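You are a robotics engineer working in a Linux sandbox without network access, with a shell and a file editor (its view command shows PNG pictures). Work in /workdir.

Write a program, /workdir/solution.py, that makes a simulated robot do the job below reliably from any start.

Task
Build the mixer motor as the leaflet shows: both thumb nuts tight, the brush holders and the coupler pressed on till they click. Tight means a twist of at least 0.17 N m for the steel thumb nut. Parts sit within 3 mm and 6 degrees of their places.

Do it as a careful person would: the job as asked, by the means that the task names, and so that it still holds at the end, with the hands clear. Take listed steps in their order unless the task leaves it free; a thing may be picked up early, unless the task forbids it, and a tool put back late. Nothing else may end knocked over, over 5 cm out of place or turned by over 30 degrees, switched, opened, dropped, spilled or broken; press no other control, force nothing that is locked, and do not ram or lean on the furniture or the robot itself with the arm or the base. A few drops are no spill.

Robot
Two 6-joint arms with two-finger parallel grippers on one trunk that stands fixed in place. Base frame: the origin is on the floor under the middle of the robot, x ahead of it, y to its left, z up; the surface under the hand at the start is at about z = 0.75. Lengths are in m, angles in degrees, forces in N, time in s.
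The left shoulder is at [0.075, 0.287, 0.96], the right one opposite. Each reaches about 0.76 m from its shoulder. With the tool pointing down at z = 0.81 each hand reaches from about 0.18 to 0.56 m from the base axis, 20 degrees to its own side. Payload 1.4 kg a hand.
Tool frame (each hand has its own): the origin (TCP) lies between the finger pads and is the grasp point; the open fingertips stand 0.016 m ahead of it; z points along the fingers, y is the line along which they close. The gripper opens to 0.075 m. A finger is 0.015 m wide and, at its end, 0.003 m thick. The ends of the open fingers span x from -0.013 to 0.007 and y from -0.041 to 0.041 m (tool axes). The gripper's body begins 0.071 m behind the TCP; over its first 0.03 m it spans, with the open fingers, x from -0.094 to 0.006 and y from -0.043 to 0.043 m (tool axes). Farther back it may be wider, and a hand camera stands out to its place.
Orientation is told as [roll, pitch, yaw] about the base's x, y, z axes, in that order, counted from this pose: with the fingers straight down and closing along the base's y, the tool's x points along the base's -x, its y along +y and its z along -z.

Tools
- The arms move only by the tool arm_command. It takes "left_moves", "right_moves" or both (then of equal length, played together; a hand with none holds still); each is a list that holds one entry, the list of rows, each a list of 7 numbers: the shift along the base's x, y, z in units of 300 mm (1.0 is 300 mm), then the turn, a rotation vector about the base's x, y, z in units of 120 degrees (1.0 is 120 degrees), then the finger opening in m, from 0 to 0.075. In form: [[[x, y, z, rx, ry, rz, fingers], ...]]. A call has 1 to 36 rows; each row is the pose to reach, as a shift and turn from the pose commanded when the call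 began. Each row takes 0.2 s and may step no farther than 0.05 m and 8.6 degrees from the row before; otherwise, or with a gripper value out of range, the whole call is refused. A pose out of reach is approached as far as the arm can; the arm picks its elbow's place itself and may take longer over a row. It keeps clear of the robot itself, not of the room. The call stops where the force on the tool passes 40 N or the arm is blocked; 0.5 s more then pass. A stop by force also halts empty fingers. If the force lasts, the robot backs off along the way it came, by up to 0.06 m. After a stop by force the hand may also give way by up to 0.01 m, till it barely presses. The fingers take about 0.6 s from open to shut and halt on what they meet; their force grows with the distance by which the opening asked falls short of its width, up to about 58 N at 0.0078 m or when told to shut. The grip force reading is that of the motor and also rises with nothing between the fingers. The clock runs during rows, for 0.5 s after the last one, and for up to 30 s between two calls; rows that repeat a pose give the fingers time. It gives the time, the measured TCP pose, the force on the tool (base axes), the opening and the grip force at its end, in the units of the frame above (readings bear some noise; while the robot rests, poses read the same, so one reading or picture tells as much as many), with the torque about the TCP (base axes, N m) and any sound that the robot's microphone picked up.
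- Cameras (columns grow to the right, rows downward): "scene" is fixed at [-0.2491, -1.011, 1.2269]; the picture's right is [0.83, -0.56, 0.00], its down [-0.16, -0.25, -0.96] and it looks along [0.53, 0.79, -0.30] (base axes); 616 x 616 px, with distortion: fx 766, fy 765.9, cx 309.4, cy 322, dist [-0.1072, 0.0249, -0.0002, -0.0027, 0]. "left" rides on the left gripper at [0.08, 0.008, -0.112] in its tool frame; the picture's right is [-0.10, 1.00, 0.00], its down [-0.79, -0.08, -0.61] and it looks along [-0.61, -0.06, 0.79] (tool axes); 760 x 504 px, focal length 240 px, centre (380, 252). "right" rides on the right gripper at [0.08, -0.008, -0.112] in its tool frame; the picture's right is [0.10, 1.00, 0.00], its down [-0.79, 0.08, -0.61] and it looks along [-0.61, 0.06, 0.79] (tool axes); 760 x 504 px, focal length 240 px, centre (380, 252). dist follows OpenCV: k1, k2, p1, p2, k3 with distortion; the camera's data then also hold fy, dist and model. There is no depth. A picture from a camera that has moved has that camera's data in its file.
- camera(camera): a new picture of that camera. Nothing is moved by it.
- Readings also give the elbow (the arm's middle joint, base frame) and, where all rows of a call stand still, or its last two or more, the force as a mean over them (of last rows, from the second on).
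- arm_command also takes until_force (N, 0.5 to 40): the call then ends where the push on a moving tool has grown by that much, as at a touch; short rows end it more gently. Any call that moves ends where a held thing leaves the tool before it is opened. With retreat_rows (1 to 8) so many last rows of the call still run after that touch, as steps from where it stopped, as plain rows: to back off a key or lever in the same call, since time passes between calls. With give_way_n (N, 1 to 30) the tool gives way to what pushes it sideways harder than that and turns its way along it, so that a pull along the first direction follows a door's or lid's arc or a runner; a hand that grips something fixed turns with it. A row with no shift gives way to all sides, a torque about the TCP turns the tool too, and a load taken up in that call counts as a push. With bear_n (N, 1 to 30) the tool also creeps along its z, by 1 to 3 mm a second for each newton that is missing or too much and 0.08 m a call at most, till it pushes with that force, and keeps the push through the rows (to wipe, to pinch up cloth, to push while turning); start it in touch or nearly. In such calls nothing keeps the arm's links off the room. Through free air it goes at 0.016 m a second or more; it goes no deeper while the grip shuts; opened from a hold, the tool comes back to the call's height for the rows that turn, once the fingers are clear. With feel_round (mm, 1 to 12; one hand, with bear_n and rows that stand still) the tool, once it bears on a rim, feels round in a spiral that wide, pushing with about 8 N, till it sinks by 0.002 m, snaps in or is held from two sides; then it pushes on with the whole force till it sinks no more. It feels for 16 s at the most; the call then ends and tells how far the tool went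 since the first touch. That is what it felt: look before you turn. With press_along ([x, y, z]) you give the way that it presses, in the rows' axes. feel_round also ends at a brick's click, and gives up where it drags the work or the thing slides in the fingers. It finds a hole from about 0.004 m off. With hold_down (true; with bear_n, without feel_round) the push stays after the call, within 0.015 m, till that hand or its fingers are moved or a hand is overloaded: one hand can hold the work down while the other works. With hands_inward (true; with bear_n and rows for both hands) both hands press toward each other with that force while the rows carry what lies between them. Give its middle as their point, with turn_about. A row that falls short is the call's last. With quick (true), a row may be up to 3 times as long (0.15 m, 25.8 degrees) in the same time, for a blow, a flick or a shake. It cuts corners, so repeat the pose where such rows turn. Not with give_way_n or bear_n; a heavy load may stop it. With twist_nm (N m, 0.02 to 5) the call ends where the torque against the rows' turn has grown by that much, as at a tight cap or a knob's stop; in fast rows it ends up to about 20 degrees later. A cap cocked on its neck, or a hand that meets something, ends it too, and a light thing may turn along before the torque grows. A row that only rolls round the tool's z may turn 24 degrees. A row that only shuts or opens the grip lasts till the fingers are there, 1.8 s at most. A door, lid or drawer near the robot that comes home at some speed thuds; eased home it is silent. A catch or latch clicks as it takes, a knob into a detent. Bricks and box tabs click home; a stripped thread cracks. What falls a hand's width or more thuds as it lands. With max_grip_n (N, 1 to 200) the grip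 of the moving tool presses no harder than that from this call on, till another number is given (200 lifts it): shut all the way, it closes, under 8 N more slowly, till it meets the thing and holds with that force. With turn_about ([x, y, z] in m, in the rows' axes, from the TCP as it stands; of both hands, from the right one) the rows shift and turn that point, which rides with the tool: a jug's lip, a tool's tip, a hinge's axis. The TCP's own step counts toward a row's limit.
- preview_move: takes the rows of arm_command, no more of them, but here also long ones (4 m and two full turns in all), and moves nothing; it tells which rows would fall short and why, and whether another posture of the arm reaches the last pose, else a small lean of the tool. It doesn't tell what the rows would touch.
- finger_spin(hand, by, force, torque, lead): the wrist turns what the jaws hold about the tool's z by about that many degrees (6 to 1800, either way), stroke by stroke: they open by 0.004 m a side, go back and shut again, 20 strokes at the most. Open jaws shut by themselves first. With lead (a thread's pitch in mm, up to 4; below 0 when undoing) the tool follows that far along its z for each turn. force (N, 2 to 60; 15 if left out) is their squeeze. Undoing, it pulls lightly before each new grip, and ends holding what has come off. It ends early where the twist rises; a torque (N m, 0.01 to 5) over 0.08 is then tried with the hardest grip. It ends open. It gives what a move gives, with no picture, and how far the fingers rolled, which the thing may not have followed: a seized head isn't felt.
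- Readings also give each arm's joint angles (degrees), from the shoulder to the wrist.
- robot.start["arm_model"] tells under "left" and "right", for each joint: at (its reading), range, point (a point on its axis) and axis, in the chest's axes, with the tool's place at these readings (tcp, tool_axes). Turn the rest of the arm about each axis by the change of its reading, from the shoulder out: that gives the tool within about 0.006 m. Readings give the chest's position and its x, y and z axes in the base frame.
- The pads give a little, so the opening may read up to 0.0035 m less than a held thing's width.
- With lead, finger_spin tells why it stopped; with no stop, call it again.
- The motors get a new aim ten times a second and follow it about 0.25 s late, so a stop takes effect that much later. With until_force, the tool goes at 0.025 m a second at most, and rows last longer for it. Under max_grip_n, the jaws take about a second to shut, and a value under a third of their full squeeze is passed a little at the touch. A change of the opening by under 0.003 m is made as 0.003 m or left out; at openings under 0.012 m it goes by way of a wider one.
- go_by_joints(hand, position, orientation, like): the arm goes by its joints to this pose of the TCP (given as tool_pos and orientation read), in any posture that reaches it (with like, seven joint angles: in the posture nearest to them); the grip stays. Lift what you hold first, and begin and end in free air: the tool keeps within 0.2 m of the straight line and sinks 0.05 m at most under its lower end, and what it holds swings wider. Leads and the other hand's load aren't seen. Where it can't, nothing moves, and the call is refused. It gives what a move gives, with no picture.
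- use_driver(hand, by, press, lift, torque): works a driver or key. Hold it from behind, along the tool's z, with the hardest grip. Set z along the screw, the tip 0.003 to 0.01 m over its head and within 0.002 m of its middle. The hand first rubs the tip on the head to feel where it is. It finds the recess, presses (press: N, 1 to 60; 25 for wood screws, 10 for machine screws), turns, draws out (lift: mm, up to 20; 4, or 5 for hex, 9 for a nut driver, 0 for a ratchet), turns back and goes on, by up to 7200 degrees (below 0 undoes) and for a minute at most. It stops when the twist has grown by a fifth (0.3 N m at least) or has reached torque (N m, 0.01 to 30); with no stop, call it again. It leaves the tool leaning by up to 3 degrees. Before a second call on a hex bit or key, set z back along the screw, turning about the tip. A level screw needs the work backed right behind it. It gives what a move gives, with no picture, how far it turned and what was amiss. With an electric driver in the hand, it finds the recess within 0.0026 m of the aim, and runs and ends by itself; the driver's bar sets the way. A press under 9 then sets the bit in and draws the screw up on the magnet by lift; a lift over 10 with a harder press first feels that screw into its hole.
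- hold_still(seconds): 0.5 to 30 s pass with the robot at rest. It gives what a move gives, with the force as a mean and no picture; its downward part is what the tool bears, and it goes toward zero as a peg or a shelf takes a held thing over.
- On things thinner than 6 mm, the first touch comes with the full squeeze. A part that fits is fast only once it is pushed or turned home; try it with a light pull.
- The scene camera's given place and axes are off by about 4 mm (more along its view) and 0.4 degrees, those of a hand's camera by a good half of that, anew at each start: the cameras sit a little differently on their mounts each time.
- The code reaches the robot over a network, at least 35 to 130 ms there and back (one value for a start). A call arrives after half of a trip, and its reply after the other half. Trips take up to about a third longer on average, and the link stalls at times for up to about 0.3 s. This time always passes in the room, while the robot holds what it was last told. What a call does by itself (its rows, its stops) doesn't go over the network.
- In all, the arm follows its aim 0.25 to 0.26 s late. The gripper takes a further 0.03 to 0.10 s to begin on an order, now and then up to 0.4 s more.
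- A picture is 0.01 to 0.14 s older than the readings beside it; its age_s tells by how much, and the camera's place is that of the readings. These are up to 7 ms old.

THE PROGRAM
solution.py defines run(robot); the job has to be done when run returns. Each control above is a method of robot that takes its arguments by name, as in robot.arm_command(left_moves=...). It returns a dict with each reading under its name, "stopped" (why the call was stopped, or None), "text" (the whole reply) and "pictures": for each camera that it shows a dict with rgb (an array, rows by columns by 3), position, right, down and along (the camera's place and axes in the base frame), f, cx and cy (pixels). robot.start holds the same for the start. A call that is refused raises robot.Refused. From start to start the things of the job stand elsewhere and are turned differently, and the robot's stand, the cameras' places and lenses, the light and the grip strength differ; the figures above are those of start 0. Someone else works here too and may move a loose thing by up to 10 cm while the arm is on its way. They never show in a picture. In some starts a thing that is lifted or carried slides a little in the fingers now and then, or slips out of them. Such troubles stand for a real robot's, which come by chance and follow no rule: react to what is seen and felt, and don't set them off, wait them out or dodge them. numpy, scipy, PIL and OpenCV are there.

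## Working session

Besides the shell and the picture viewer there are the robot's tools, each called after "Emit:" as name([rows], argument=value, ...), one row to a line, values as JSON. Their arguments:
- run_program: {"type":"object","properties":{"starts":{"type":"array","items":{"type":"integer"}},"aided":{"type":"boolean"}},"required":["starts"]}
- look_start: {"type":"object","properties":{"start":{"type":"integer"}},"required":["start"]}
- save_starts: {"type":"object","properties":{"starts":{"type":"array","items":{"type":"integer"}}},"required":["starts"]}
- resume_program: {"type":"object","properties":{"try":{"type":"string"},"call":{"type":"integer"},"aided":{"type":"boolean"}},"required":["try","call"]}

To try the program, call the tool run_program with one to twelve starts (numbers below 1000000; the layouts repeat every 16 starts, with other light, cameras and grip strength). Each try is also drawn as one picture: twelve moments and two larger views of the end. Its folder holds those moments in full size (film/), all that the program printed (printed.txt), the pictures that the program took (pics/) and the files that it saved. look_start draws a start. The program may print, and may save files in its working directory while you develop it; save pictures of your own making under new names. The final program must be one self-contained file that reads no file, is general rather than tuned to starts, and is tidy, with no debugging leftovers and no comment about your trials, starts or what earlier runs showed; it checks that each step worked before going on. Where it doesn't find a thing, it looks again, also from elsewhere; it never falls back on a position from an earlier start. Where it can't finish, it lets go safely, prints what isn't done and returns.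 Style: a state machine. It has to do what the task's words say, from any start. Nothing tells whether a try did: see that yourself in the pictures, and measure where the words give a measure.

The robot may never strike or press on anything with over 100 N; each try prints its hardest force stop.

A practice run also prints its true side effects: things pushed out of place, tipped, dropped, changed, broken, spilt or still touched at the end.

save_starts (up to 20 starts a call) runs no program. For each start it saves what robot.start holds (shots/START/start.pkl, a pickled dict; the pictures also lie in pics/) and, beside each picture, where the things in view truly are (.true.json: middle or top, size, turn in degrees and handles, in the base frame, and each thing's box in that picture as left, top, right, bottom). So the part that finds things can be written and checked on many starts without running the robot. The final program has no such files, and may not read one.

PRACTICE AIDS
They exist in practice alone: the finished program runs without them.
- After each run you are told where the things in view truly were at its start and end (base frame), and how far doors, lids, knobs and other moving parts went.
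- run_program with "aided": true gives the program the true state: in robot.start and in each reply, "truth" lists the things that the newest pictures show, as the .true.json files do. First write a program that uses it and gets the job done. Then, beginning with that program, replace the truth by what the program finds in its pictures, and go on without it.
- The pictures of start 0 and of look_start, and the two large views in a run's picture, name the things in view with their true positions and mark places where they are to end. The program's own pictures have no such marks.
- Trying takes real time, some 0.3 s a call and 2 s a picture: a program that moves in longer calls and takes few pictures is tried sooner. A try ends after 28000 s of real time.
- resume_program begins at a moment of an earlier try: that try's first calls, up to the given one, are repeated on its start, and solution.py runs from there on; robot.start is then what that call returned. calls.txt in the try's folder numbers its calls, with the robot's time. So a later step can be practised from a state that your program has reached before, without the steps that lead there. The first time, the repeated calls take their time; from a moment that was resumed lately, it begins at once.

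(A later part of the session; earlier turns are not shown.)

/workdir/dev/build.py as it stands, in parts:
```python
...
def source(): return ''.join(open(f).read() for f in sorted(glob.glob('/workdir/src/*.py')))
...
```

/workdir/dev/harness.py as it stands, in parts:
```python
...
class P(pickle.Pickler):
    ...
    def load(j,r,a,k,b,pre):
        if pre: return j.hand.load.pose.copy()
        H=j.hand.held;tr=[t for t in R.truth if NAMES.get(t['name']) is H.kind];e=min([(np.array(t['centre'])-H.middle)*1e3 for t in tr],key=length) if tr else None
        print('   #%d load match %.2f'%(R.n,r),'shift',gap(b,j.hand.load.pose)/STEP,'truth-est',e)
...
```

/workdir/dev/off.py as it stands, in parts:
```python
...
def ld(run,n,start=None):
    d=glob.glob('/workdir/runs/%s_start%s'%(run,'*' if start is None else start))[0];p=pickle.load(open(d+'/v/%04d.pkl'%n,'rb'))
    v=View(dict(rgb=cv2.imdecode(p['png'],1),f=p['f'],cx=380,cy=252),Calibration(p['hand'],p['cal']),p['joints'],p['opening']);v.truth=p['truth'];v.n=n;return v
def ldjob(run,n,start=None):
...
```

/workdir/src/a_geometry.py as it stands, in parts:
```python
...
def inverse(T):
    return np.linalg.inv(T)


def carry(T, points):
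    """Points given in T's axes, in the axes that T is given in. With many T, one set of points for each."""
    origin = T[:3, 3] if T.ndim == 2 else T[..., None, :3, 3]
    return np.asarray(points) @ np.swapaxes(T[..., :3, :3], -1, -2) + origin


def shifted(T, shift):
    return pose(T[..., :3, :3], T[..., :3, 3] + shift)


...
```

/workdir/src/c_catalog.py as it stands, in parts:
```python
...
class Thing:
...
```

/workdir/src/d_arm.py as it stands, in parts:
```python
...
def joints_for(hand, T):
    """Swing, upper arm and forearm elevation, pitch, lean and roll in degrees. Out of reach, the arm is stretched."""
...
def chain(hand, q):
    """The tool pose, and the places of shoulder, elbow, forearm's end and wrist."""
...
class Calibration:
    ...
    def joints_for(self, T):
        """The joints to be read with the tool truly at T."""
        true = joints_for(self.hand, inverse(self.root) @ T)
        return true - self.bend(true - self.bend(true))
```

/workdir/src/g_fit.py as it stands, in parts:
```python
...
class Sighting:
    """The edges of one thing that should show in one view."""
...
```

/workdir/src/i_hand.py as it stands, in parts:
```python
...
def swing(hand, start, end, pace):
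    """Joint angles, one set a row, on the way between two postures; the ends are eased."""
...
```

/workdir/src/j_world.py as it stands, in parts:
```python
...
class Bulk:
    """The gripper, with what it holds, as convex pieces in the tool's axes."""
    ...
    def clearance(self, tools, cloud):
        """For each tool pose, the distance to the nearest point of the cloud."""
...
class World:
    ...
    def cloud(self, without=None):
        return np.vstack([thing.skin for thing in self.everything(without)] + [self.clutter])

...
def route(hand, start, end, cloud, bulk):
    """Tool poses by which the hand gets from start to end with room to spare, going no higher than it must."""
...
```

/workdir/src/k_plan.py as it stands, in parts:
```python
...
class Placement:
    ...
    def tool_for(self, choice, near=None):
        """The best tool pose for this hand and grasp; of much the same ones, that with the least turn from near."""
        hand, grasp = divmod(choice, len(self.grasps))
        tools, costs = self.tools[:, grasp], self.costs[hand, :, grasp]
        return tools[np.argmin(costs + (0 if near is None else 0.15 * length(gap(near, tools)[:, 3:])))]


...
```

```bash
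cd /workdir; for s in 13 2; do echo ---- $s; cut -c1-230 runs/017_start$s/out.txt; done
```

```text
---- 13
== #0 SURVEY t=0 real=0 cpu=0 
== #52 PLAN t=80 real=86 cpu=15 
== #52 PICK t=80 real=87 cpu=16 bearing left pitch -12 turn 0 cost 1.5 -> (0, 0, 19)
   #55 arrive miss [ 0.11 -0.15 -0.87  0.47 -0.01 -0.24]
   #58 arrive miss [ 0.42  0.08 -0.04 -0.25  0.24  0.2 ]
   #59 fingers 17.0 -> 24.5 49.3
== #61 FIT t=105 real=100 cpu=16 
   #63 arrive miss [-1.43 -0.54 -0.78 -0.07  0.21 -0.03]
   #64 load match 0.70 shift [ 0.13  0.02 -0.07 -0.02 -0.   -0.  ] truth-est [ 0.35 -1.33 -1.04]
   #64 motor match 0.66 shift [ 0.14  0.93  1.09  0.13 -0.06  0.08] part at [-0.13 -1.31 30.78]  bearing (-0.2 2.0 z0 31.0) t1 y-174
   #65 work (0.0015,) at [-0.55  0.08 20.01] miss [ 0.12  0.55 -3.    0.02 -0.04  0.15] F [0.6 0.1 0.5]
   #66 load match 0.72 shift [ 0.01 -0.02 -0.12 -0.01 -0.17 -0.  ] truth-est [ 0.75 -0.05 -0.39]
   #66 motor match 0.59 shift [-0.62 -0.49 -0.53 -0.01  0.09 -0.02] part at [-0.03 -0.48 20.66]  bearing (-1.1 0.9 z0 21.0) t0 y-174
== #66 CHECK t=114 real=110 cpu=16 
   #67 fingers 36.0 -> 35.3 0.1
   TRUTH frame [0.419, 0.102] -96.0 t0: bearing (-1.1 0.9 z0 19.0) t0 y-174
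== #69 PLAN t=116 real=112 cpu=16 
== #69 PICK t=116 real=115 cpu=20 brush holder right pitch 56 turn 0 cost 11.8 -> (array([ 0.23, -0.05,  0.76]), (0, 0))
   #73 arrive miss [-0.44  0.05 -0.48 -0.13 -0.08 -0.17]
   #75 arrive miss [-0.06 -0.16 -0.87 -0.17  0.27  0.  ]
   #76 fingers 21.0 -> 29.7 43.1
== #78 SET_DOWN t=134 real=127 cpu=20 
   #80 load match 0.67 shift [ 0.28  0.26 -0.21  0.02 -0.74 -0.02] truth-est [ 1.09  0.37 -0.75]
   #86 fingers 48.0 -> 47.9 0.1
== #88 PLAN t=145 real=136 cpu=20 
== #88 PICK t=145 real=138 cpu=22 brush holder left pitch 0 turn 90 cost 0.9 -> (0, -28, 21)
   #93 arrive miss [-0.07  0.35 -1.92  0.06  0.14  0.11]
   #95 arrive miss [ 0.72 -0.17  0.19 -0.04 -0.35 -0.  ]
   #96 fingers 6.6 -> 15.0 40.1
== #98 FIT t=162 real=149 cpu=22 
   #101 arrive miss [ 0.06  0.65  0.68 -0.19 -0.32 -0.05]
   #102 load match 0.37 shift [0.06 0.32 0.09 0.06 0.12 0.04] truth-est [ 0.48 -0.02  0.59]
   #102 motor match 0.57 shift [ 0.36  0.17 -0.36 -0.01 -0.09 -0.02] part at [ -0.46 -27.5   36.54]  holder (-0.9 28.1 z0 37.5) t0 y1
   #103 work (0.0015,) at [ -0.4  -28.66  27.27] miss [-0.45  0.35 -5.26  0.25  0.33 -0.  ] F [ 0.  -0.3  3.2]
== #103 PRESS t=172 real=160 cpu=22 
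   #104 work (0.002, 0.002, 2) at [ -0.51 -28.85  26.29] miss [ -0.54   0.45 -11.27   0.36   0.51  -0.1 ] F [-1.8  0.8  3.7]
   #105 work () at [ -0.61 -28.76  25.49] miss [ -0.44   0.55 -16.47   0.36   0.51  -0.1 ] F [ 0.1 -0.6  7.4]
   #106 work () at [ -0.99 -28.8   24.08] miss [ -0.44   0.94 -23.06   0.36   0.51   0.  ] F [-0.7  1.   8.1]
   #107 work () at [ -0.99 -28.71  22.49] miss [ -0.34   0.94 -29.47   0.36   0.51   0.  ] F [ 0.8 -0.7 11.8]
   #108 arm_command {} None ['heard: snap']
   #108 work () at [ -1.82 -28.4   18.3 ] miss [  0.05   1.69 -33.28   0.46   0.5    0.1 ] F [-1.3  1.2 13.2]
   #109 work () at [ -0.27 -27.75  20.41] miss [ 0.43  0.08 -1.09  0.35  0.32 -0.  ] F [-4.4  1.4 -1.7]
   #110 load match 0.58 shift [0.04 0.27 0.02 0.04 0.18 0.04] truth-est [ 0.35 -0.59  0.74]
   #110 motor match 0.50 shift [-0.3   0.16  0.45 -0.03  0.1  -0.18] part at [ -0.05 -27.99  19.98]  holder (-0.9 28.1 z0 21.5) t1 y1
== #110 CHECK t=181 real=171 cpu=22 
   #111 fingers 25.6 -> 25.9 0.0
   TRUTH frame [0.419, 0.102] -96.0 t0: bearing (-1.1 0.9 z0 19.0) t0 y-174; holder (-0.9 28.1 z0 21.5) t1 y1
== #113 PLAN t=183 real=174 cpu=22 
== #113 PICK t=183 real=175 cpu=24 brush holder right pitch -44 turn 0 cost 12.2 -> (array([ 0.3 , -0.09,  0.76]), (0, 0))
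   #117 arrive miss [-0.66 -0.51 -0.65  0.02  0.03 -0.12]
   #119 arrive miss [-0.39  0.53 -0.22 -0.02  0.14  0.08]
   #120 fingers 21.0 -> 29.7 45.4
== #122 SET_DOWN t=196 real=184 cpu=24 
   #124 load match 0.45 shift [-0.09 -0.01 -0.34  0.01  0.15 -0.02] truth-est [2.61 0.26 1.98]
   #130 fingers 48.0 -> 47.9 0.0
== #132 PLAN t=207 real=193 cpu=24 
== #132 PICK t=207 real=193 cpu=24 brush holder left pitch 0 turn 90 cost 1.0 -> (0, 28, 21)
   #137 arrive miss [ 0.29  0.02 -1.94  0.12  0.03 -0.29]
   #139 arrive miss [ 0.47  0.7  -0.34 -0.05 -0.07  0.21]
   #140 fingers 6.6 -> 15.0 45.0
== #142 FIT t=224 real=203 cpu=24 
   #145 arrive miss [ 0.79  0.37 -1.12  0.02 -0.    0.18]
   #146 load match 0.44 shift [ 0.03 -0.15 -0.05 -0.05  0.24  0.03] truth-est [-1.25 -0.78  0.48]
   #146 motor match 0.57 shift [ 1.14  0.1  -0.09 -0.03  0.03  0.23] part at [-0.73 29.92 38.25]  holder (0.2 -30.1 z0 39.5) t0 y-180; holder (-0.9 28.1 z0 21.5) t1 y1
   #147 work (0.0015,) at [ 0.07 27.95 26.8 ] miss [ 0.02 -0.13 -4.81  0.16  0.17  0.14] F [-0.1 -0.9  2.2]
== #147 PRESS t=237 real=218 cpu=24 
   #148 work (0.002, 0.002, 2) at [-0.08 27.63 25.71] miss [ -0.3    0.06 -10.71   0.16   0.17   0.14] F [ 0.6 -0.8  5.6]
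   #149 work () at [-0.17 27.77 24.01] miss [ -0.11   0.14 -15.01   0.17   0.27   0.15] F [-0.1  0.1  8.1]
   #150 work () at [-0.41 27.84 22.72] miss [ -0.03   0.33 -21.72   0.26   0.26   0.15] F [-0.2  0.2 10.9]
   #151 work () at [-0.41 27.93 21.72] miss [  0.05   0.32 -28.73   0.26   0.26   0.15] F [-0.8  0.4 14.1]
   #152 arm_command {} None ['heard: snap']
   #152 work () at [-0.52 27.93 17.86] miss [  0.     0.39 -32.86   0.35   0.15   0.05] F [-0.8  1.1 15.6]
   #153 work () at [-0.09 28.3  20.25] miss [ 0.37 -0.11 -1.4   0.35  0.15  0.05] F [-0.9  0.8 -0.4]
   #154 load match 0.45 shift [ 0.04 -0.07 -0.04 -0.02  0.02  0.01] truth-est [-0.79 -1.3  -0.56]
   #154 motor match 0.58 shift [-0.48 -0.28  0.21  0.03 -0.12 -0.11] part at [ 0.12 27.85 20.14]  holder (-0.1 -28.2 z0 20.5) t0 y-179; holder (-0.9 28.1 z0 21.5) t0 y1
== #154 CHECK t=245 real=230 cpu=25 
   #155 fingers 25.6 -> 24.1 0.1
   TRUTH frame [0.419, 0.102] -96.0 t0: bearing (-1.1 0.9 z0 19.0) t0 y-174; holder (-0.1 -28.2 z0 20.5) t0 y-180; holder (-0.9 28.1 z0 21.5) t0 y1
== #157 PLAN t=247 real=234 cpu=25 
== #157 PICK t=247 real=236 cpu=27 brass pillar left pitch 0 turn 0 cost 0.7 -> (40, 0, 14)
   #160 arrive miss [ 0.95  0.6  -0.19  0.23 -0.05 -0.03]
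   #163 arrive miss [ 0.32 -0.37  0.46 -0.06 -0.14  0.07]
   #164 fingers 5.0 -> 12.9 35.3
== #166 FIT t=261 real=246 cpu=27 
   #168 arrive miss [-0.1  -1.25  0.81  0.09  0.1  -0.1 ]
   #169 load match 0.73 shift [-0.09 -0.07 -0.03  0.03 -0.32  0.  ] truth-est [-0.55 -1.17 -0.21]
   #169 motor match 0.58 shift [ 0.71 -0.48 -1.56 -0.14 -0.03 -0.05] part at [ 41.25   0.73 115.87]  pillar (-41.2 -0.3 z0 115.0) t0 y-175
   #170 work (0.0015,) at [ 38.75   0.16 101.97] miss [ 0.35  1.07 -1.97  0.26  0.1  -0.05] F [ 0.1 -0.2 -0.7]
   #171 work () at [38.77 -0.15 15.07] miss [ 0.05  1.14 -3.07  0.16  0.12 -0.05] F [ 0.1  0.9 -0.2]
   #172 load match 0.81 shift [-0.1   0.25 -0.04  0.03 -0.06  0.  ] truth-est [-0.48  0.61 -0.45]
   #172 motor match 0.55 shift [-0.27 -0.68  0.56  0.26 -0.07  0.  ] part at [39.45 -0.61 14.37]  pillar (-40.3 0.8 z0 14.0) t0 y-175
== #172 CHECK t=274 real=261 cpu=28 
   #173 fingers 24.0 -> 24.1 0.1
   TRUTH frame [0.419, 0.102] -96.0 t0: bearing (-1.1 0.9 z0 19.0) t0 y-174; pillar (-40.3 0.8 z0 14.0) t0 y-175; holder (-0.1 -28.2 z0 20.5) t0 y-180; holder (-0.9 28.1 z0 21.5) t0 y1
== #175 PLAN t=277 real=264 cpu=28 
== #175 PICK t=277 real=265 cpu=28 brass pillar left pitch 0 turn 0 cost 0.9 -> (-40, 0, 14)
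   #179 arrive miss [ 0.16 -0.23 -0.15 -0.05  0.14  0.02]
   #182 arrive miss [-0.27 -0.65  0.19 -0.22 -0.27 -0.1 ]
   #183 fingers 5.0 -> 12.3 32.7
== #185 FIT t=288 real=273 cpu=29 
   #188 arrive miss [ 0.64 -0.56  0.14  0.04 -0.09  0.01]
   #189 load match 0.76 shift [-0.06  0.01  0.    0.05 -0.32  0.  ] truth-est [ 0.07 -0.5  -0.64]
   #189 motor match 0.57 shift [-0.69  0.5   0.14 -0.12  0.04  0.14] part at [-40.26   0.15 114.64]  pillar (-40.3 0.8 z0 14.0) t0 y-175; pillar (40.2 0.2 z0 114.0) t0 y-114
   #190 work (0.0015,) at [-40.32  -0.81  99.82] miss [-0.77  0.42  0.18 -0.05 -0.01  0.15] F [-0.2 -0.6  0.7]
   #191 work () at [-40.73  -0.89  14.01] miss [-0.69  0.77 -2.01  0.07  0.18  0.16] F [-1.2  1.   1.1]
   #192 load match 0.62 shift [-0.16  0.23 -0.03 -0.01 -0.06 -0.  ] truth-est [-0.17  0.13 -0.05]
   #192 motor match 0.44 shift [ 0.58 -0.39 -0.29 -0.11  0.12 -0.15] part at [-40.58  -0.59  14.25]  pillar (-40.3 0.8 z0 14.0) t0 y-175; pillar (40.1 1.2 z0 14.0) t0 y-114
== #192 CHECK t=303 real=295 cpu=29 
   #193 fingers 24.0 -> 24.1 0.1
   TRUTH frame [0.419, 0.102] -96.0 t0: bearing (-1.1 0.9 z0 19.0) t0 y-174; pillar (-40.3 0.8 z0 14.0) t0 y-175; pillar (40.1 1.2 z0 14.0) t0 y-114; holder (-0.1 -28.2 z0 20.5) t0 y-180; holder (-0.9 28.1 z0 21.5) t0 y1
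== #195 PLAN t=306 real=298 cpu=29 
== #195 PICK t=306 real=298 cpu=29 stator left pitch -8 turn 0 cost 0.7 -> (0, 0, 45.7)
   #199 arrive miss [-0.04  0.39 -0.97  0.01  0.22  0.16]
   #201 arrive miss [-0.38 -0.01  0.34  0.05  0.02 -0.03]
   #202 fingers 47.0 -> 55.6 47.2
== #204 FIT t=318 real=309 cpu=29 
   #207 arrive miss [ 2.31 -2.04  4.88 -0.48 -0.67  0.26]
   #208 load match 0.55 shift [ 0.09 -0.17 -0.05  0.01  0.57 -0.18] truth-est [-0.71 -0.47 -2.16]
Traceback (most recent call last):
  File "/workdir/dev/harness.py", line 94, in run
    job.advance()
    ~~~~~~~~~~~^^
  File "/workdir/src/l_job.py", line 82, in advance
    self.state = getattr(self, self.state.name.lower())()
                 ~~~~~~~~~~~~~~~~~~~~~~~~~~~~~~~~~~~~~~^^
  File "/workdir/src/l_job.py", line 227, in fit
    self.see_work()
    ~~~~~~~~~~~~~^^
  File "/workdir/src/l_job.py", line 214, in see_work
    self.see_motor(view, [self.hand.held])
    ~~~~~~~~~~~~~~^^^^^^^^^^^^^^^^^^^^^^^^
  File "/workdir/dev/harness.py", line 42, in g
    b=after(self,None,a,k,None,True);r=f(self,*a,**k);after(self,r,a,k,b,False);return r
                                       ~^^^^^^^^^^^^^
  File "/workdir/src/l_job.py", line 186, in see_motor
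    return refine(motor, sightings(motor, [view], others), AS_SEEN, (2, 1.5, 1.5), motor.settled)
  File "/workdir/src/g_fit.py", line 94, in refine
    shifts += [K[:, 6] - K[:, :6] @ step for K in own]
ValueError: operands could not be broadcast together with shapes (0,3) (0,) (0,3) 
---- 2
== #0 SURVEY t=0 real=0 cpu=0 
== #52 PLAN t=82 real=87 cpu=15 
== #52 PICK t=82 real=89 cpu=16 bearing left pitch -8 turn 0 cost 2.0 -> (0, 0, 19)
   #56 arrive miss [ 1.6  -1.07  1.94 -0.57 -0.17  0.1 ]
   #59 arrive miss [ 0.7  -0.29 -0.82 -0.05 -0.07  0.03]
   #60 fingers 17.0 -> 24.8 54.1
== #62 FIT t=110 real=103 cpu=17 
   #64 arrive miss [-0.22  0.15 -1.32 -0.09  0.15 -0.25]
   #65 load match 0.68 shift [ 0.11  0.   -0.04 -0.   -0.03 -0.  ] truth-est [ 1.13 -0.86  0.59]
   #65 motor match 0.47 shift [-1.    1.24 -0.1   0.06  0.23  0.08] part at [-1.2  -1.18 32.48]  bearing (0.9 1.1 z0 33.0) t0 y36
   #66 work (0.0015,) at [-1.   -1.34 22.71] miss [-1.01  1.04 -5.73  0.33  0.63  0.67] F [-1.9 -0.2  2.1]
   #68 arrive miss [-0.7   1.54 -1.63 -0.03  0.12  0.33]
   #69 load match 0.70 shift [ 0.07 -0.   -0.06  0.   -0.    0.  ] truth-est [ 0.46 -0.67  0.37]
   #69 motor match 0.43 shift [ 0.59 -0.15  0.45  0.08 -0.04  0.3 ] part at [-1.31 -0.25 32.24]  bearing (1.0 0.1 z0 33.0) t0 y36
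   #70 work (0.0025,) at [-1.03 -1.98 23.33] miss [-1.78  1.03 -6.33  0.55  0.3  -0.25] F [-1.   0.9  1. ]
   #72 arrive miss [-1.11  0.06  3.12  0.27 -0.01 -0.2 ]
   #73 load match 0.73 shift [ 0.06  0.01 -0.11  0.   -0.06  0.  ] truth-est [ 0.51 -0.86 -0.39]
   #73 motor match 0.46 shift [ 0.13  0.46  0.31 -0.06 -0.07  0.1 ] part at [-0.54 -1.04 27.69]  bearing (-0.1 1.0 z0 28.0) t0 y37
   #74 work (0.0035,) at [-0.07 -0.85 21.22] miss [-0.75  0.12 -4.23  0.09  0.28  0.11] F [-0.9  0.2 -0.6]
   #75 load match 0.68 shift [-0.08  0.03  0.   -0.   -0.29 -0.  ] truth-est [ 0.64 -1.37 -0.9 ]
   #75 motor match 0.51 shift [0.72 0.45 0.04 0.02 0.07 1.16] part at [-0.55 -0.23 21.17]  bearing (1.0 0.1 z0 21.0) t0 y35
== #75 CHECK t=133 real=126 cpu=17 
   #76 fingers 36.0 -> 35.5 0.0
   TRUTH frame [0.412, 0.039] -94.0 t0: bearing (1.0 0.1 z0 19.0) t0 y30
== #78 PLAN t=136 real=128 cpu=17 
== #78 PICK t=136 real=131 cpu=20 brush holder right pitch -44 turn 0 cost 12.3 -> (array([ 0.23, -0.36,  0.76]), (0, 0))
   #82 arrive miss [ 0.02  0.18 -0.96 -0.23  0.09 -0.03]
   #85 arrive miss [ 0.73  0.03 -0.13  0.09 -0.07 -0.07]
   #86 fingers 21.0 -> 29.8 47.9
== #88 SET_DOWN t=152 real=142 cpu=20 
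   #90 load match 0.66 shift [ 0.21  0.1  -0.09  0.02  0.13 -0.  ] truth-est [ 0.9   0.03 -0.2 ]
   #96 fingers 48.0 -> 47.8 0.0
== #98 PLAN t=164 real=153 cpu=20 
== #98 PICK t=164 real=154 cpu=21 brush holder right pitch 0 turn 90 cost 0.9 -> (0, 28, 21)
   #101 arrive miss [ 0.61 -1.01 -1.19  0.15 -0.02  0.11]
   #103 arrive miss [ 0.58 -0.24 -0.1   0.15  0.08 -0.19]
   #104 fingers 6.6 -> 15.0 40.9
== #106 FIT t=176 real=162 cpu=22 
   #108 arrive miss [-1.08  1.34 -0.26 -0.14  0.07  0.05]
   #109 load match 0.44 shift [-0.13 -0.01 -0.09  0.   -0.11 -0.01] truth-est [ 0.37 -0.97 -0.68]
   #109 motor match 0.53 shift [ 1.14  0.43  0.3   0.04 -0.19  0.93] part at [-1.22 27.65 37.14]  holder (1.0 -28.0 z0 37.5) t0 y-2
   #110 work (0.0015,) at [ 1.6  26.4  28.73] miss [-1.53 -1.38 -6.73 -0.23  0.38  0.17] F [2.  0.5 4.6]
== #110 PRESS t=187 real=174 cpu=22 
   #111 work (0.002, 0.002, 2) at [ 1.72 26.46 28.02] miss [ -1.42  -1.36 -13.01  -0.52   0.51   0.17] F [-0.7 -0.5  3.5]
   #112 work () at [ 1.86 26.46 27.71] miss [ -1.43  -1.45 -18.71  -0.62   0.51   0.07] F [-1.1 -1.4  7.1]
   #113 work () at [ 2.16 26.53 27.5 ] miss [ -1.43  -1.74 -26.5   -0.63   0.41   0.08] F [1.8 0.6 7.7]
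   #114 work () at [ 2.08 26.21 26.87] miss [ -1.83  -1.54 -33.88  -0.84   0.23   0.08] F [ 0.3 -1.2 11.8]
   #115 work () at [ 2.27 26.32 26.37] miss [ -1.73  -1.73 -41.37  -0.84   0.23   0.08] F [ 0.8 -1.9 14.3]
   #116 work () at [ 2.45 26.63 25.97] miss [ -1.44  -1.91 -48.97  -0.84   0.23   0.08] F [-0.8 -3.1 17.8]
   #117 work () at [ 2.49 26.62 25.53] miss [ -1.53  -1.8  -56.54  -1.16   0.06   0.09] F [-1.4 -2.7 19.3]
   #118 work () at [ 2.34 26.51 25.03] miss [ -1.64  -1.59 -64.04  -1.25   0.07   0.1 ] F [ 0.3 -3.3 20.9]
   #119 work () at [ 2.43 26.51 24.63] miss [ -1.64  -1.68 -71.64  -1.25   0.07   0.1 ] F [-1.8 -3.9 23.8]
   #120 work () at [ 1.   26.64 28.77] miss [-1.52 -0.58 -3.15 -0.68 -0.18  0.09] F [-3.6 -4.1  0.2]
   #121 load match 0.44 shift [ 0.08 -0.1   0.12 -0.01  0.16 -0.01] truth-est [ 1.24  0.09 -0.19]
   #121 motor match 0.56 shift [-0.24 -0.5  -0.51 -0.11 -0.03  0.1 ] part at [ 1.4  26.5  29.18]  holder (-1.2 -26.1 z0 29.5) t1 y-1
== #121 FIT t=202 real=191 cpu=22 
   #123 arrive miss [ 0.45  0.54 -0.06  0.23 -0.11  0.12]
   #124 load match 0.39 shift [-0.06  0.06  0.01  0.02 -0.02 -0.01] truth-est [0.29 0.77 0.93]
   #124 motor match 0.51 shift [ 0.6  -0.96 -0.12 -0.04  0.05 -0.04] part at [ 0.26 29.1  37.14]  holder (0.0 -29.1 z0 38.5) t0 y-2
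   #125 work (0.0015,) at [ 3.13 26.86 29.11] miss [-1.16 -2.91 -7.1  -0.34  0.42  0.08] F [0.8 0.6 2.2]
== #125 PRESS t=209 real=199 cpu=22 
   #126 work (0.002, 0.002, 2) at [ 3.33 27.12 28.72] miss [ -0.75  -3.   -13.7   -0.6    0.75   0.09] F [-0.4  0.1  4.5]
   #127 work () at [ 3.44 26.93 28.32] miss [ -0.96  -3.11 -19.3   -0.6    0.75   0.09] F [-1.7 -2.4  6. ]
   #128 work () at [ 3.45 26.87 27.81] miss [ -1.07  -3.12 -26.79  -0.61   0.65   0.09] F [ 0.2 -1.6 10.2]
   #129 work () at [ 3.93 27.79 27.46] miss [ -0.27  -3.52 -34.45  -0.93   0.49   0.1 ] F [ 1.4  0.  12.5]
   #130 work () at [ 3.84 27.57 27.14] miss [ -0.57  -3.34 -42.13  -1.15   0.31   0.11] F [ 1.9 -0.3 14.5]
   #131 work () at [ 3.72 27.41 26.62] miss [ -0.66  -3.04 -49.62  -1.53   0.45   0.11] F [ 1.1 -1.4 17.2]
   #132 work () at [ 3.78 27.4  26.1 ] miss [ -0.77  -3.05 -57.1   -1.65   0.25   0.02] F [-2.3 -4.  18.1]
   #133 work () at [ 4.08 27.42 25.7 ] miss [ -0.77  -3.36 -64.7   -1.65   0.26   0.02] F [-2.8 -4.6 20.2]
   #134 work () at [ 4.19 27.27 25.48] miss [ -0.97  -3.38 -72.48  -1.85   0.18   0.03] F [-0.2 -4.  22.5]
   #135 work () at [ 4.84 25.19 37.27] miss [ -2.76  -4.15 -10.77  -1.09   0.79  -0.  ] F [-1.3 -2.1  0.5]
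   #136 load match 0.42 shift [ 0.17 -0.1   0.27 -0.02  0.47 -0.01] truth-est [ 0.33 -0.19  0.09]
   #136 motor match 0.56 shift [-0.    0.62  0.29 -0.05  0.   -0.2 ] part at [ 4.02 25.33 36.72]  holder (-3.2 -25.3 z0 37.5) t1 y-2
== #136 FIT t=224 real=214 cpu=22 
   #138 arrive miss [-0.48  0.1  -1.12  0.14 -0.06 -0.  ]
   #139 load match 0.47 shift [ 0.01  0.08  0.1   0.02  0.32 -0.03] truth-est [0.69 0.46 0.78]
   #139 motor match 0.53 shift [-0.4   0.48  0.17  0.02 -0.02  0.23] part at [-0.39 27.11 37.86]  holder (-0.1 -27.1 z0 39.5) t0 y-2
   #140 work (0.0015,) at [ 1.86 27.11 28.68] miss [-0.81 -1.79 -6.67 -0.06  0.43  0.29] F [-1.  -0.4  1.3]
== #140 PRESS t=231 real=222 cpu=22 
   #141 work (0.002, 0.002, 2) at [ 2.08 27.17 28.27] miss [ -0.7   -1.89 -13.25  -0.34   0.56   0.19] F [0.3 1.1 4.6]
   #142 work () at [ 2.21 28.07 27.67] miss [  0.18  -2.1  -18.65  -0.34   0.56   0.19] F [-0.3 -1.2  8.1]
   #143 work () at [ 2.09 27.71 27.55] miss [ -0.21  -1.92 -26.54  -0.45   0.47   0.2 ] F [-0.2  0.3  8.8]
   #144 work () at [ 2.57 27.83 26.61] miss [ -0.21  -2.22 -33.6   -0.87   0.32   0.2 ] F [ 1.3  0.4 12.1]
   #145 work () at [ 2.48 27.75 26.06] miss [ -0.4   -1.93 -41.06  -1.29   0.06   0.21] F [ 1.3  0.1 16. ]
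   #146 work () at [ 2.42 27.75 25.85] miss [ -0.4   -1.85 -48.86  -1.39   0.07   0.22] F [-0.3 -1.8 16.6]
   #147 work () at [ 2.61 27.86 25.45] miss [ -0.31  -2.06 -56.46  -1.39   0.07   0.22] F [-1.3 -4.4 18.7]
   #148 work () at [ 2.48 27.79 25.01] miss [ -0.5   -1.78 -64.03  -1.72  -0.2    0.13] F [-0.3 -3.6 20.7]
   #149 work () at [ 2.7  27.95 24.61] miss [ -0.31  -1.99 -71.62  -1.81  -0.09   0.13] F [-2.6 -5.6 22.9]
   #150 work () at [ 0.05 28.22 28.74] miss [ 0.19  0.13 -3.14 -0.4  -0.04  0.  ] F [-3.7 -3.4  0.5]
   #151 load match 0.44 shift [-0.11 -0.02 -0.08  0.01 -0.13 -0.01] truth-est [-0.23  1.12  0.81]
   #151 motor match 0.52 shift [ 0.5  -1.15 -0.88  0.04 -0.03 -0.16] part at [ 1.07 28.68 29.71]  holder (-1.0 -29.1 z0 30.5) t1 y-2
== #151 FIT t=246 real=240 cpu=22 
   #154 arrive miss [-0.4   0.62 -1.77  0.11  0.25  0.15]
   #155 load match 0.51 shift [ 0.1  -0.08  0.15 -0.01  0.19 -0.01] truth-est [-0.25  0.87  0.89]
   #155 motor match 0.53 shift [ 0.15  0.08  0.77  0.02  0.01 -0.12] part at [-0.85 27.69 37.86]  holder (1.0 -28.0 z0 39.5) t1 y-2
   #156 work (0.0015,) at [ 2.66 26.99 28.72] miss [-0.95 -2.42 -6.71 -0.34  0.53 -0.08] F [2.  2.7 0.7]
== #156 PRESS t=253 real=249 cpu=22 
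   #157 work (0.002, 0.002, 2) at [ 1.61 26.21 27.94] miss [ -1.65  -1.33 -12.93  -0.35   0.53   0.02] F [-3.3 -2.6  2.6]
   #158 work () at [ 2.09 26.54 27.83] miss [ -1.35  -1.83 -18.82  -0.34   0.52  -0.08] F [-0.1 -0.4  5.2]
   #159 work () at [ 2.33 26.7  27.31] miss [ -1.25  -2.04 -26.31  -0.45   0.44  -0.08] F [1.5 0.3 9.1]
   #160 work () at [ 2.54 26.85 26.76] miss [ -1.13  -1.93 -33.76  -1.15   0.41  -0.07] F [ 1.6  0.9 12.3]
   #161 work () at [ 2.42 27.04 26.56] miss [ -0.93  -1.83 -41.56  -1.15   0.41  -0.07] F [ 1.8 -1.7 14.3]
   #162 work () at [ 2.7  27.1  26.02] miss [ -0.92  -1.93 -49.03  -1.56   0.36  -0.07] F [ 1.  -2.  18.7]
   #163 work () at [ 2.6  27.09 25.52] miss [ -0.93  -1.83 -56.53  -1.56   0.36  -0.07] F [-1.8 -3.1 17.8]
   #164 work () at [ 2.94 27.1  24.71] miss [ -0.93  -2.14 -63.72  -1.66   0.37  -0.07] F [-0.9 -2.9 21.7]
   #165 work () at [ 2.95 27.05 24.51] miss [ -1.03  -2.14 -71.51  -1.67   0.26  -0.16] F [-1.8 -3.5 23.9]
   #166 work () at [ 1.1  28.52 31.28] miss [ 0.57 -0.71 -5.78 -0.87  0.28 -0.17] F [-1.3 -0.7 -0.1]
   #167 load match 0.50 shift [ 0.    0.05 -0.07  0.02 -0.02 -0.01] truth-est [0.48 0.02 0.4 ]
   #167 motor match 0.55 shift [-0.15  0.54 -0.   -0.02 -0.01  0.16] part at [ 0.68 28.32 31.35]  holder (-0.0 -28.1 z0 32.5) t1 y-2
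== #167 FIT t=268 real=267 cpu=22 
   #170 arrive miss [ 0.03 -0.35 -1.62  0.13  0.29  0.02]
   #171 load match 0.45 shift [ 0.02  0.02  0.08  0.02  0.15 -0.01] truth-est [1.08 0.2  1.2 ]
   #171 motor match 0.51 shift [-0.75  0.3  -0.3  -0.    0.07  0.07] part at [ 0.1  27.2  38.82]  holder (-0.1 -27.1 z0 40.5) t1 y-2
   #172 work (0.0015,) at [ 0.02 27.36 27.33] miss [-0.5  -0.05 -5.32  0.13  0.31  0.08] F [-1.6 -2.3  1.6]
== #172 PRESS t=276 real=277 cpu=22 
   #173 work (0.002, 0.002, 2) at [ 0.02 27.25 25.44] miss [ -0.62  -0.05 -10.42   0.14   0.3   -0.02] F [-0.3 -1.1  3.8]
   #174 work () at [ 0.05 27.3  24.94] miss [ -0.52  -0.05 -15.92   0.05   0.41  -0.02] F [ 0.1 -0.2  4.7]
   #175 work () at [ 0.19 27.25 23.84] miss [ -0.54  -0.15 -22.82  -0.04   0.52  -0.02] F [ 0.8 -0.1  7.6]
   #176 work () at [ 0.31 27.44 22.43] miss [ -0.35  -0.25 -29.41  -0.14   0.53  -0.02] F [-0.3 -0.7 10.6]
   #177 arm_command {} None ['heard: snap']
   #177 work () at [ 0.34 27.31 18.11] miss [ -0.48  -0.13 -33.1   -0.43   0.57  -0.02] F [-0.6 -1.4 11.4]
   #178 work () at [-0.21 27.49 20.32] miss [-0.45  0.19 -1.2   0.11  0.11 -0.02] F [-1.8 -2.6 -1.3]
   #179 load match 0.48 shift [ 0.02  0.12 -0.1   0.02 -0.05 -0.01] truth-est [0.41 0.4  0.61]
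   #179 motor match 0.49 shift [ 0.49 -0.07  0.34  0.09 -0.07 -0.04] part at [-0.04 27.98 20.11]  holder (-0.0 -28.1 z0 21.5) t1 y-2
== #179 CHECK t=285 real=289 cpu=23 
   #180 fingers 25.6 -> 25.3 0.0
   TRUTH frame [0.412, 0.039] -94.0 t0: bearing (1.0 0.1 z0 19.0) t0 y30; holder (-0.0 -28.1 z0 21.5) t1 y-2
== #182 PLAN t=287 real=293 cpu=23 
== #182 PICK t=287 real=295 cpu=24 brush holder right pitch 90 turn 0 cost 16.7 -> (array([ 0.23, -0.36,  0.76]), (90, 7.9))
Traceback (most recent call last):
  File "/workdir/dev/harness.py", line 94, in run
    job.advance()
    ~~~~~~~~~~~^^
  File "/workdir/src/l_job.py", line 82, in advance
    self.state = getattr(self, self.state.name.lower())()
                 ~~~~~~~~~~~~~~~~~~~~~~~~~~~~~~~~~~~~~~^^
  File "/workdir/src/l_job.py", line 156, in pick
    self.travel(shifted(tool, move.source.rise * UP))
    ~~~~~~~~~~~^^^^^^^^^^^^^^^^^^^^^^^^^^^^^^^^^^^^^^
  File "/workdir/src/l_job.py", line 90, in travel
    hand.follow(list(hand.calibration.joints_for(tools)))
    ~~~~~~~~~~~^^^^^^^^^^^^^^^^^^^^^^^^^^^^^^^^^^^^^^^^^^
  File "/workdir/src/i_hand.py", line 103, in follow
    self.move_freely(chain(self.name, np.vstack([swing(self.name, a, b, pace) for a, b in legs]))[0])
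    ~~~~~~~~~~~~~~~~^^^^^^^^^^^^^^^^^^^^^^^^^^^^^^^^^^^^^^^^^^^^^^^^^^^^^^^^^^^^^^^^^^^^^^^^^^^^^^^^^
  File "/workdir/src/i_hand.py", line 97, in move_freely
    raise Setback(f"the {self.name} hand fell short")
harness.Setback: the right hand fell short
```

View /workdir/dev/leaflet.png

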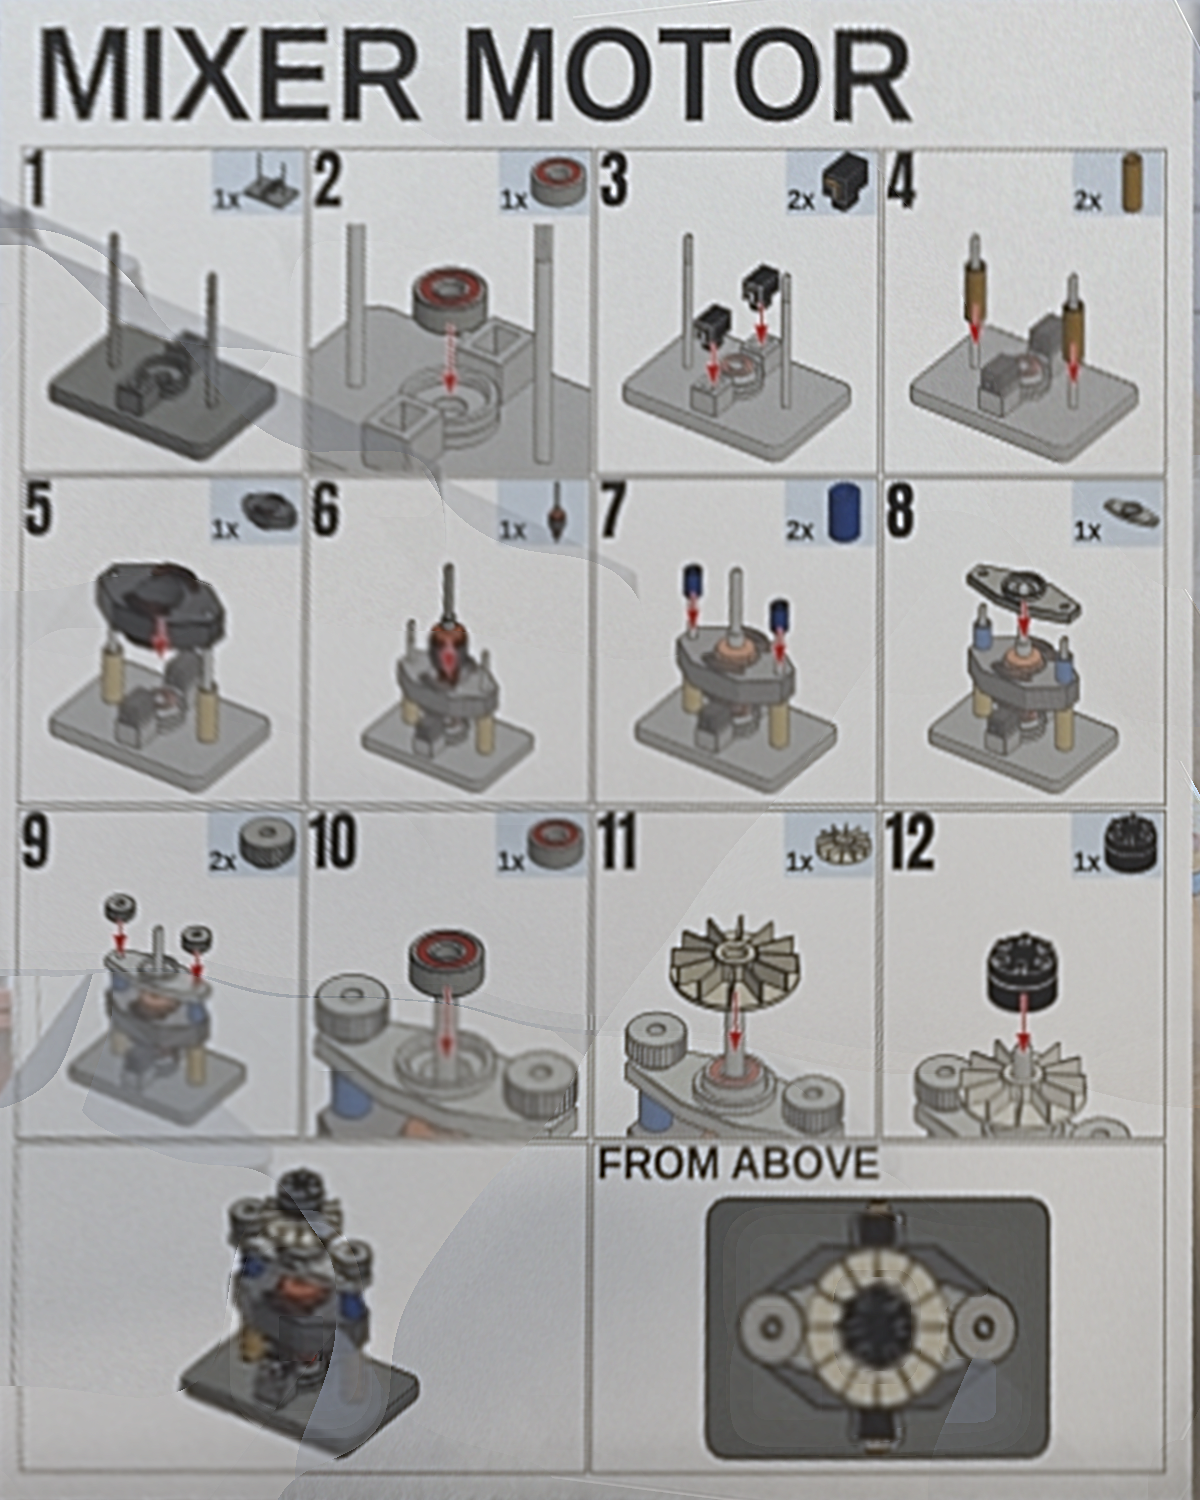

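```bash
cd /workdir; ls runs/017_start2 runs/017_start2/film; tail -5 runs/017_start2/calls.txt | cut -c1-400; cat > dev/t12.py <<'E'
from off import *
j=ldjob('017',182,2);h=j.hand;W=j.world;m=j.move
print('tool in frame',(inverse(W.motor.pose)@h.tool).round(3), h.width)
tool=m.source.tool_for(m.choice,h.tool);goal=shifted(tool,m.source.rise*UP)
b=Bulk(max(h.width,.048));T=route(h.name,h.tool,goal,W.cloud(),b)
print(len(T));post=[joints_for(h.name,h.tool)]+list(joints_for(h.name,T))
for a,c in zip(post,post[1:]):
    print('leg',a,c)
    tt=chain(h.name,swing(h.name,a,c,.015))[0]
    print((b.clearance(tt,W.motor.skin)*1e3).round(0))
P=carry(inverse(h.tool)@W.motor.pose,np.array([[40,0,108],[-40,0,108]])*MM)*1e3;print(P)
E
cd dev; python3 t12.py
```

```text
runs/017_start2:
calls.txt
ck
film
film.png
moves.pkl
out.txt
pics
printed.txt
solution.py
v

runs/017_start2/film:
00_0s.png
01_20s.png
02_38s.png
03_58s.png
04_77s.png
05_109s.png
06_128s.png
07_151s.png
08_181s.png
09_213s.png
10_253s.png
11_293s.png
179 284.7 s camera
180 286.0 s arm_command
181 287.0 s arm_command
182 287.1 s camera
183 293.2 s arm_command
tool in frame [[ 0.04  1.    0.    0.  ]
 [ 1.   -0.04 -0.01  0.03]
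 [-0.01  0.01 -1.    0.07]
 [ 0.    0.    0.    1.  ]] 0.0259
3
leg [ 42.82  31.16  -8.48   0.69  -0.36 -48.81] [ 42.82  35.     8.99   0.69  -0.36 -48.81]
[ 0.  3.  8. 15. 25. 30. 30. 30.]
leg [ 42.82  35.     8.99   0.69  -0.36 -48.81] [  6.    73.21 -14.33  -0.    -0.01  44.4 ]
[30. 30. 30. 30. 30. 30. 30. 30. 30. 30. 30. 30. 30. 30. 30. 30. 30. 30. 30. 30. 30. 30. 30. 30. 30.]
leg [  6.    73.21 -14.33  -0.    -0.01  44.4 ] [  6.    62.94 -37.33  -0.    -0.01  44.4 ]
[30. 30. 30. 30. 30. 30. 30. 30. 30.]
[[-28.27  39.38 -39.68]
 [-31.21 -40.56 -40.02]]
```

View /workdir/runs/017_start2/film.png

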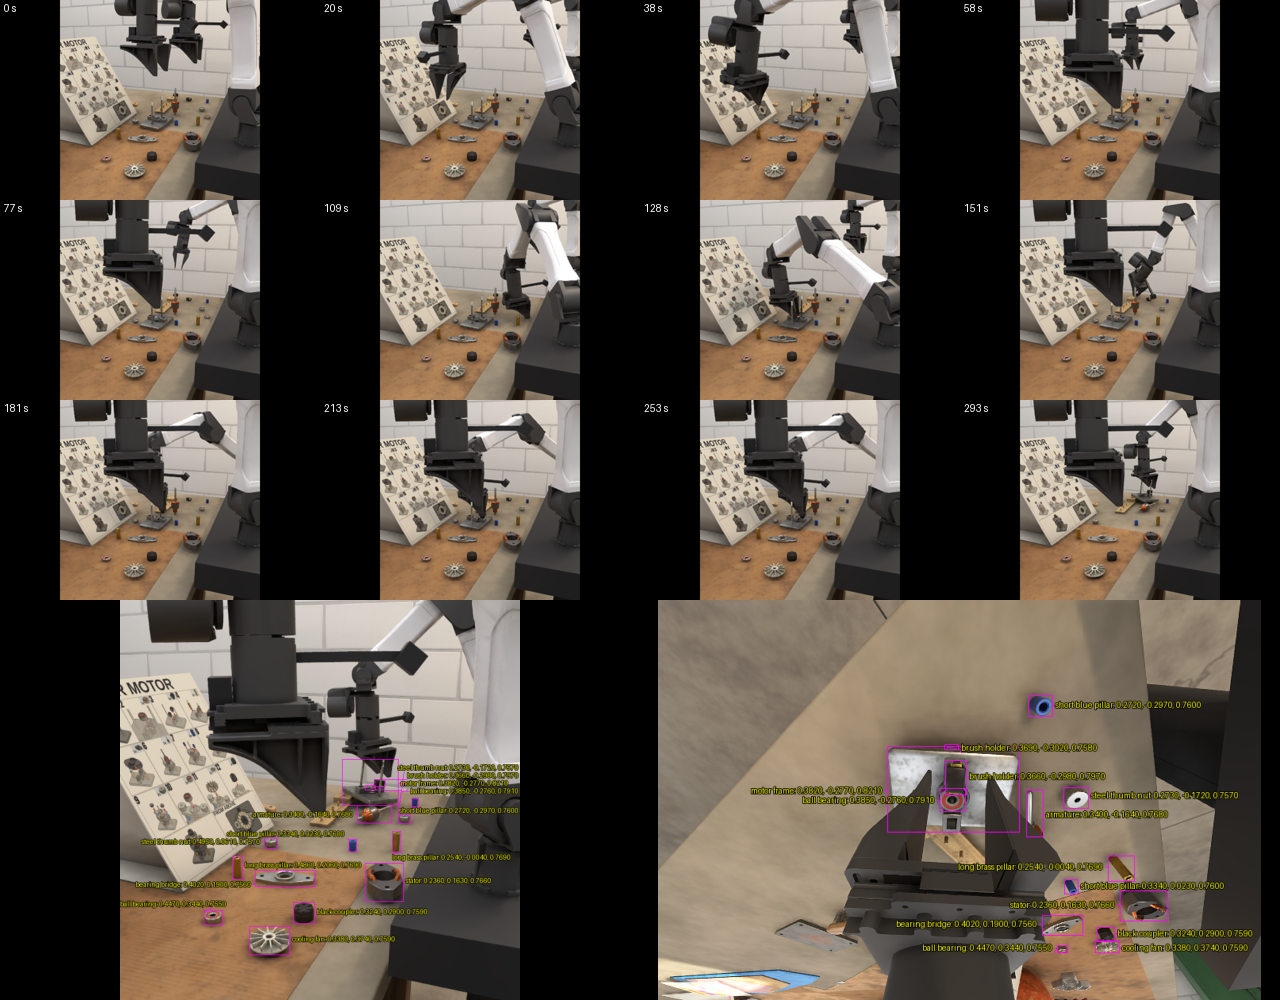

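```bash
cd /workdir/dev; cat > t12.py <<'E'
from off import *
j=ldjob('017',208,13);v=ld('017',208,13)
cv2.imwrite('/tmp/a.png',cv2.resize(v.rgb[...,::-1],None,fx=1.5,fy=1.5))
H=Thing(j.hand.load.kind,v.tool@j.hand.load.pose)
s=Sighting(v,j.world.motor,[H]);print(s.share,s.size)
E
python3 t12.py
```

```text
0.2254697286012526 165.95830954299709
```

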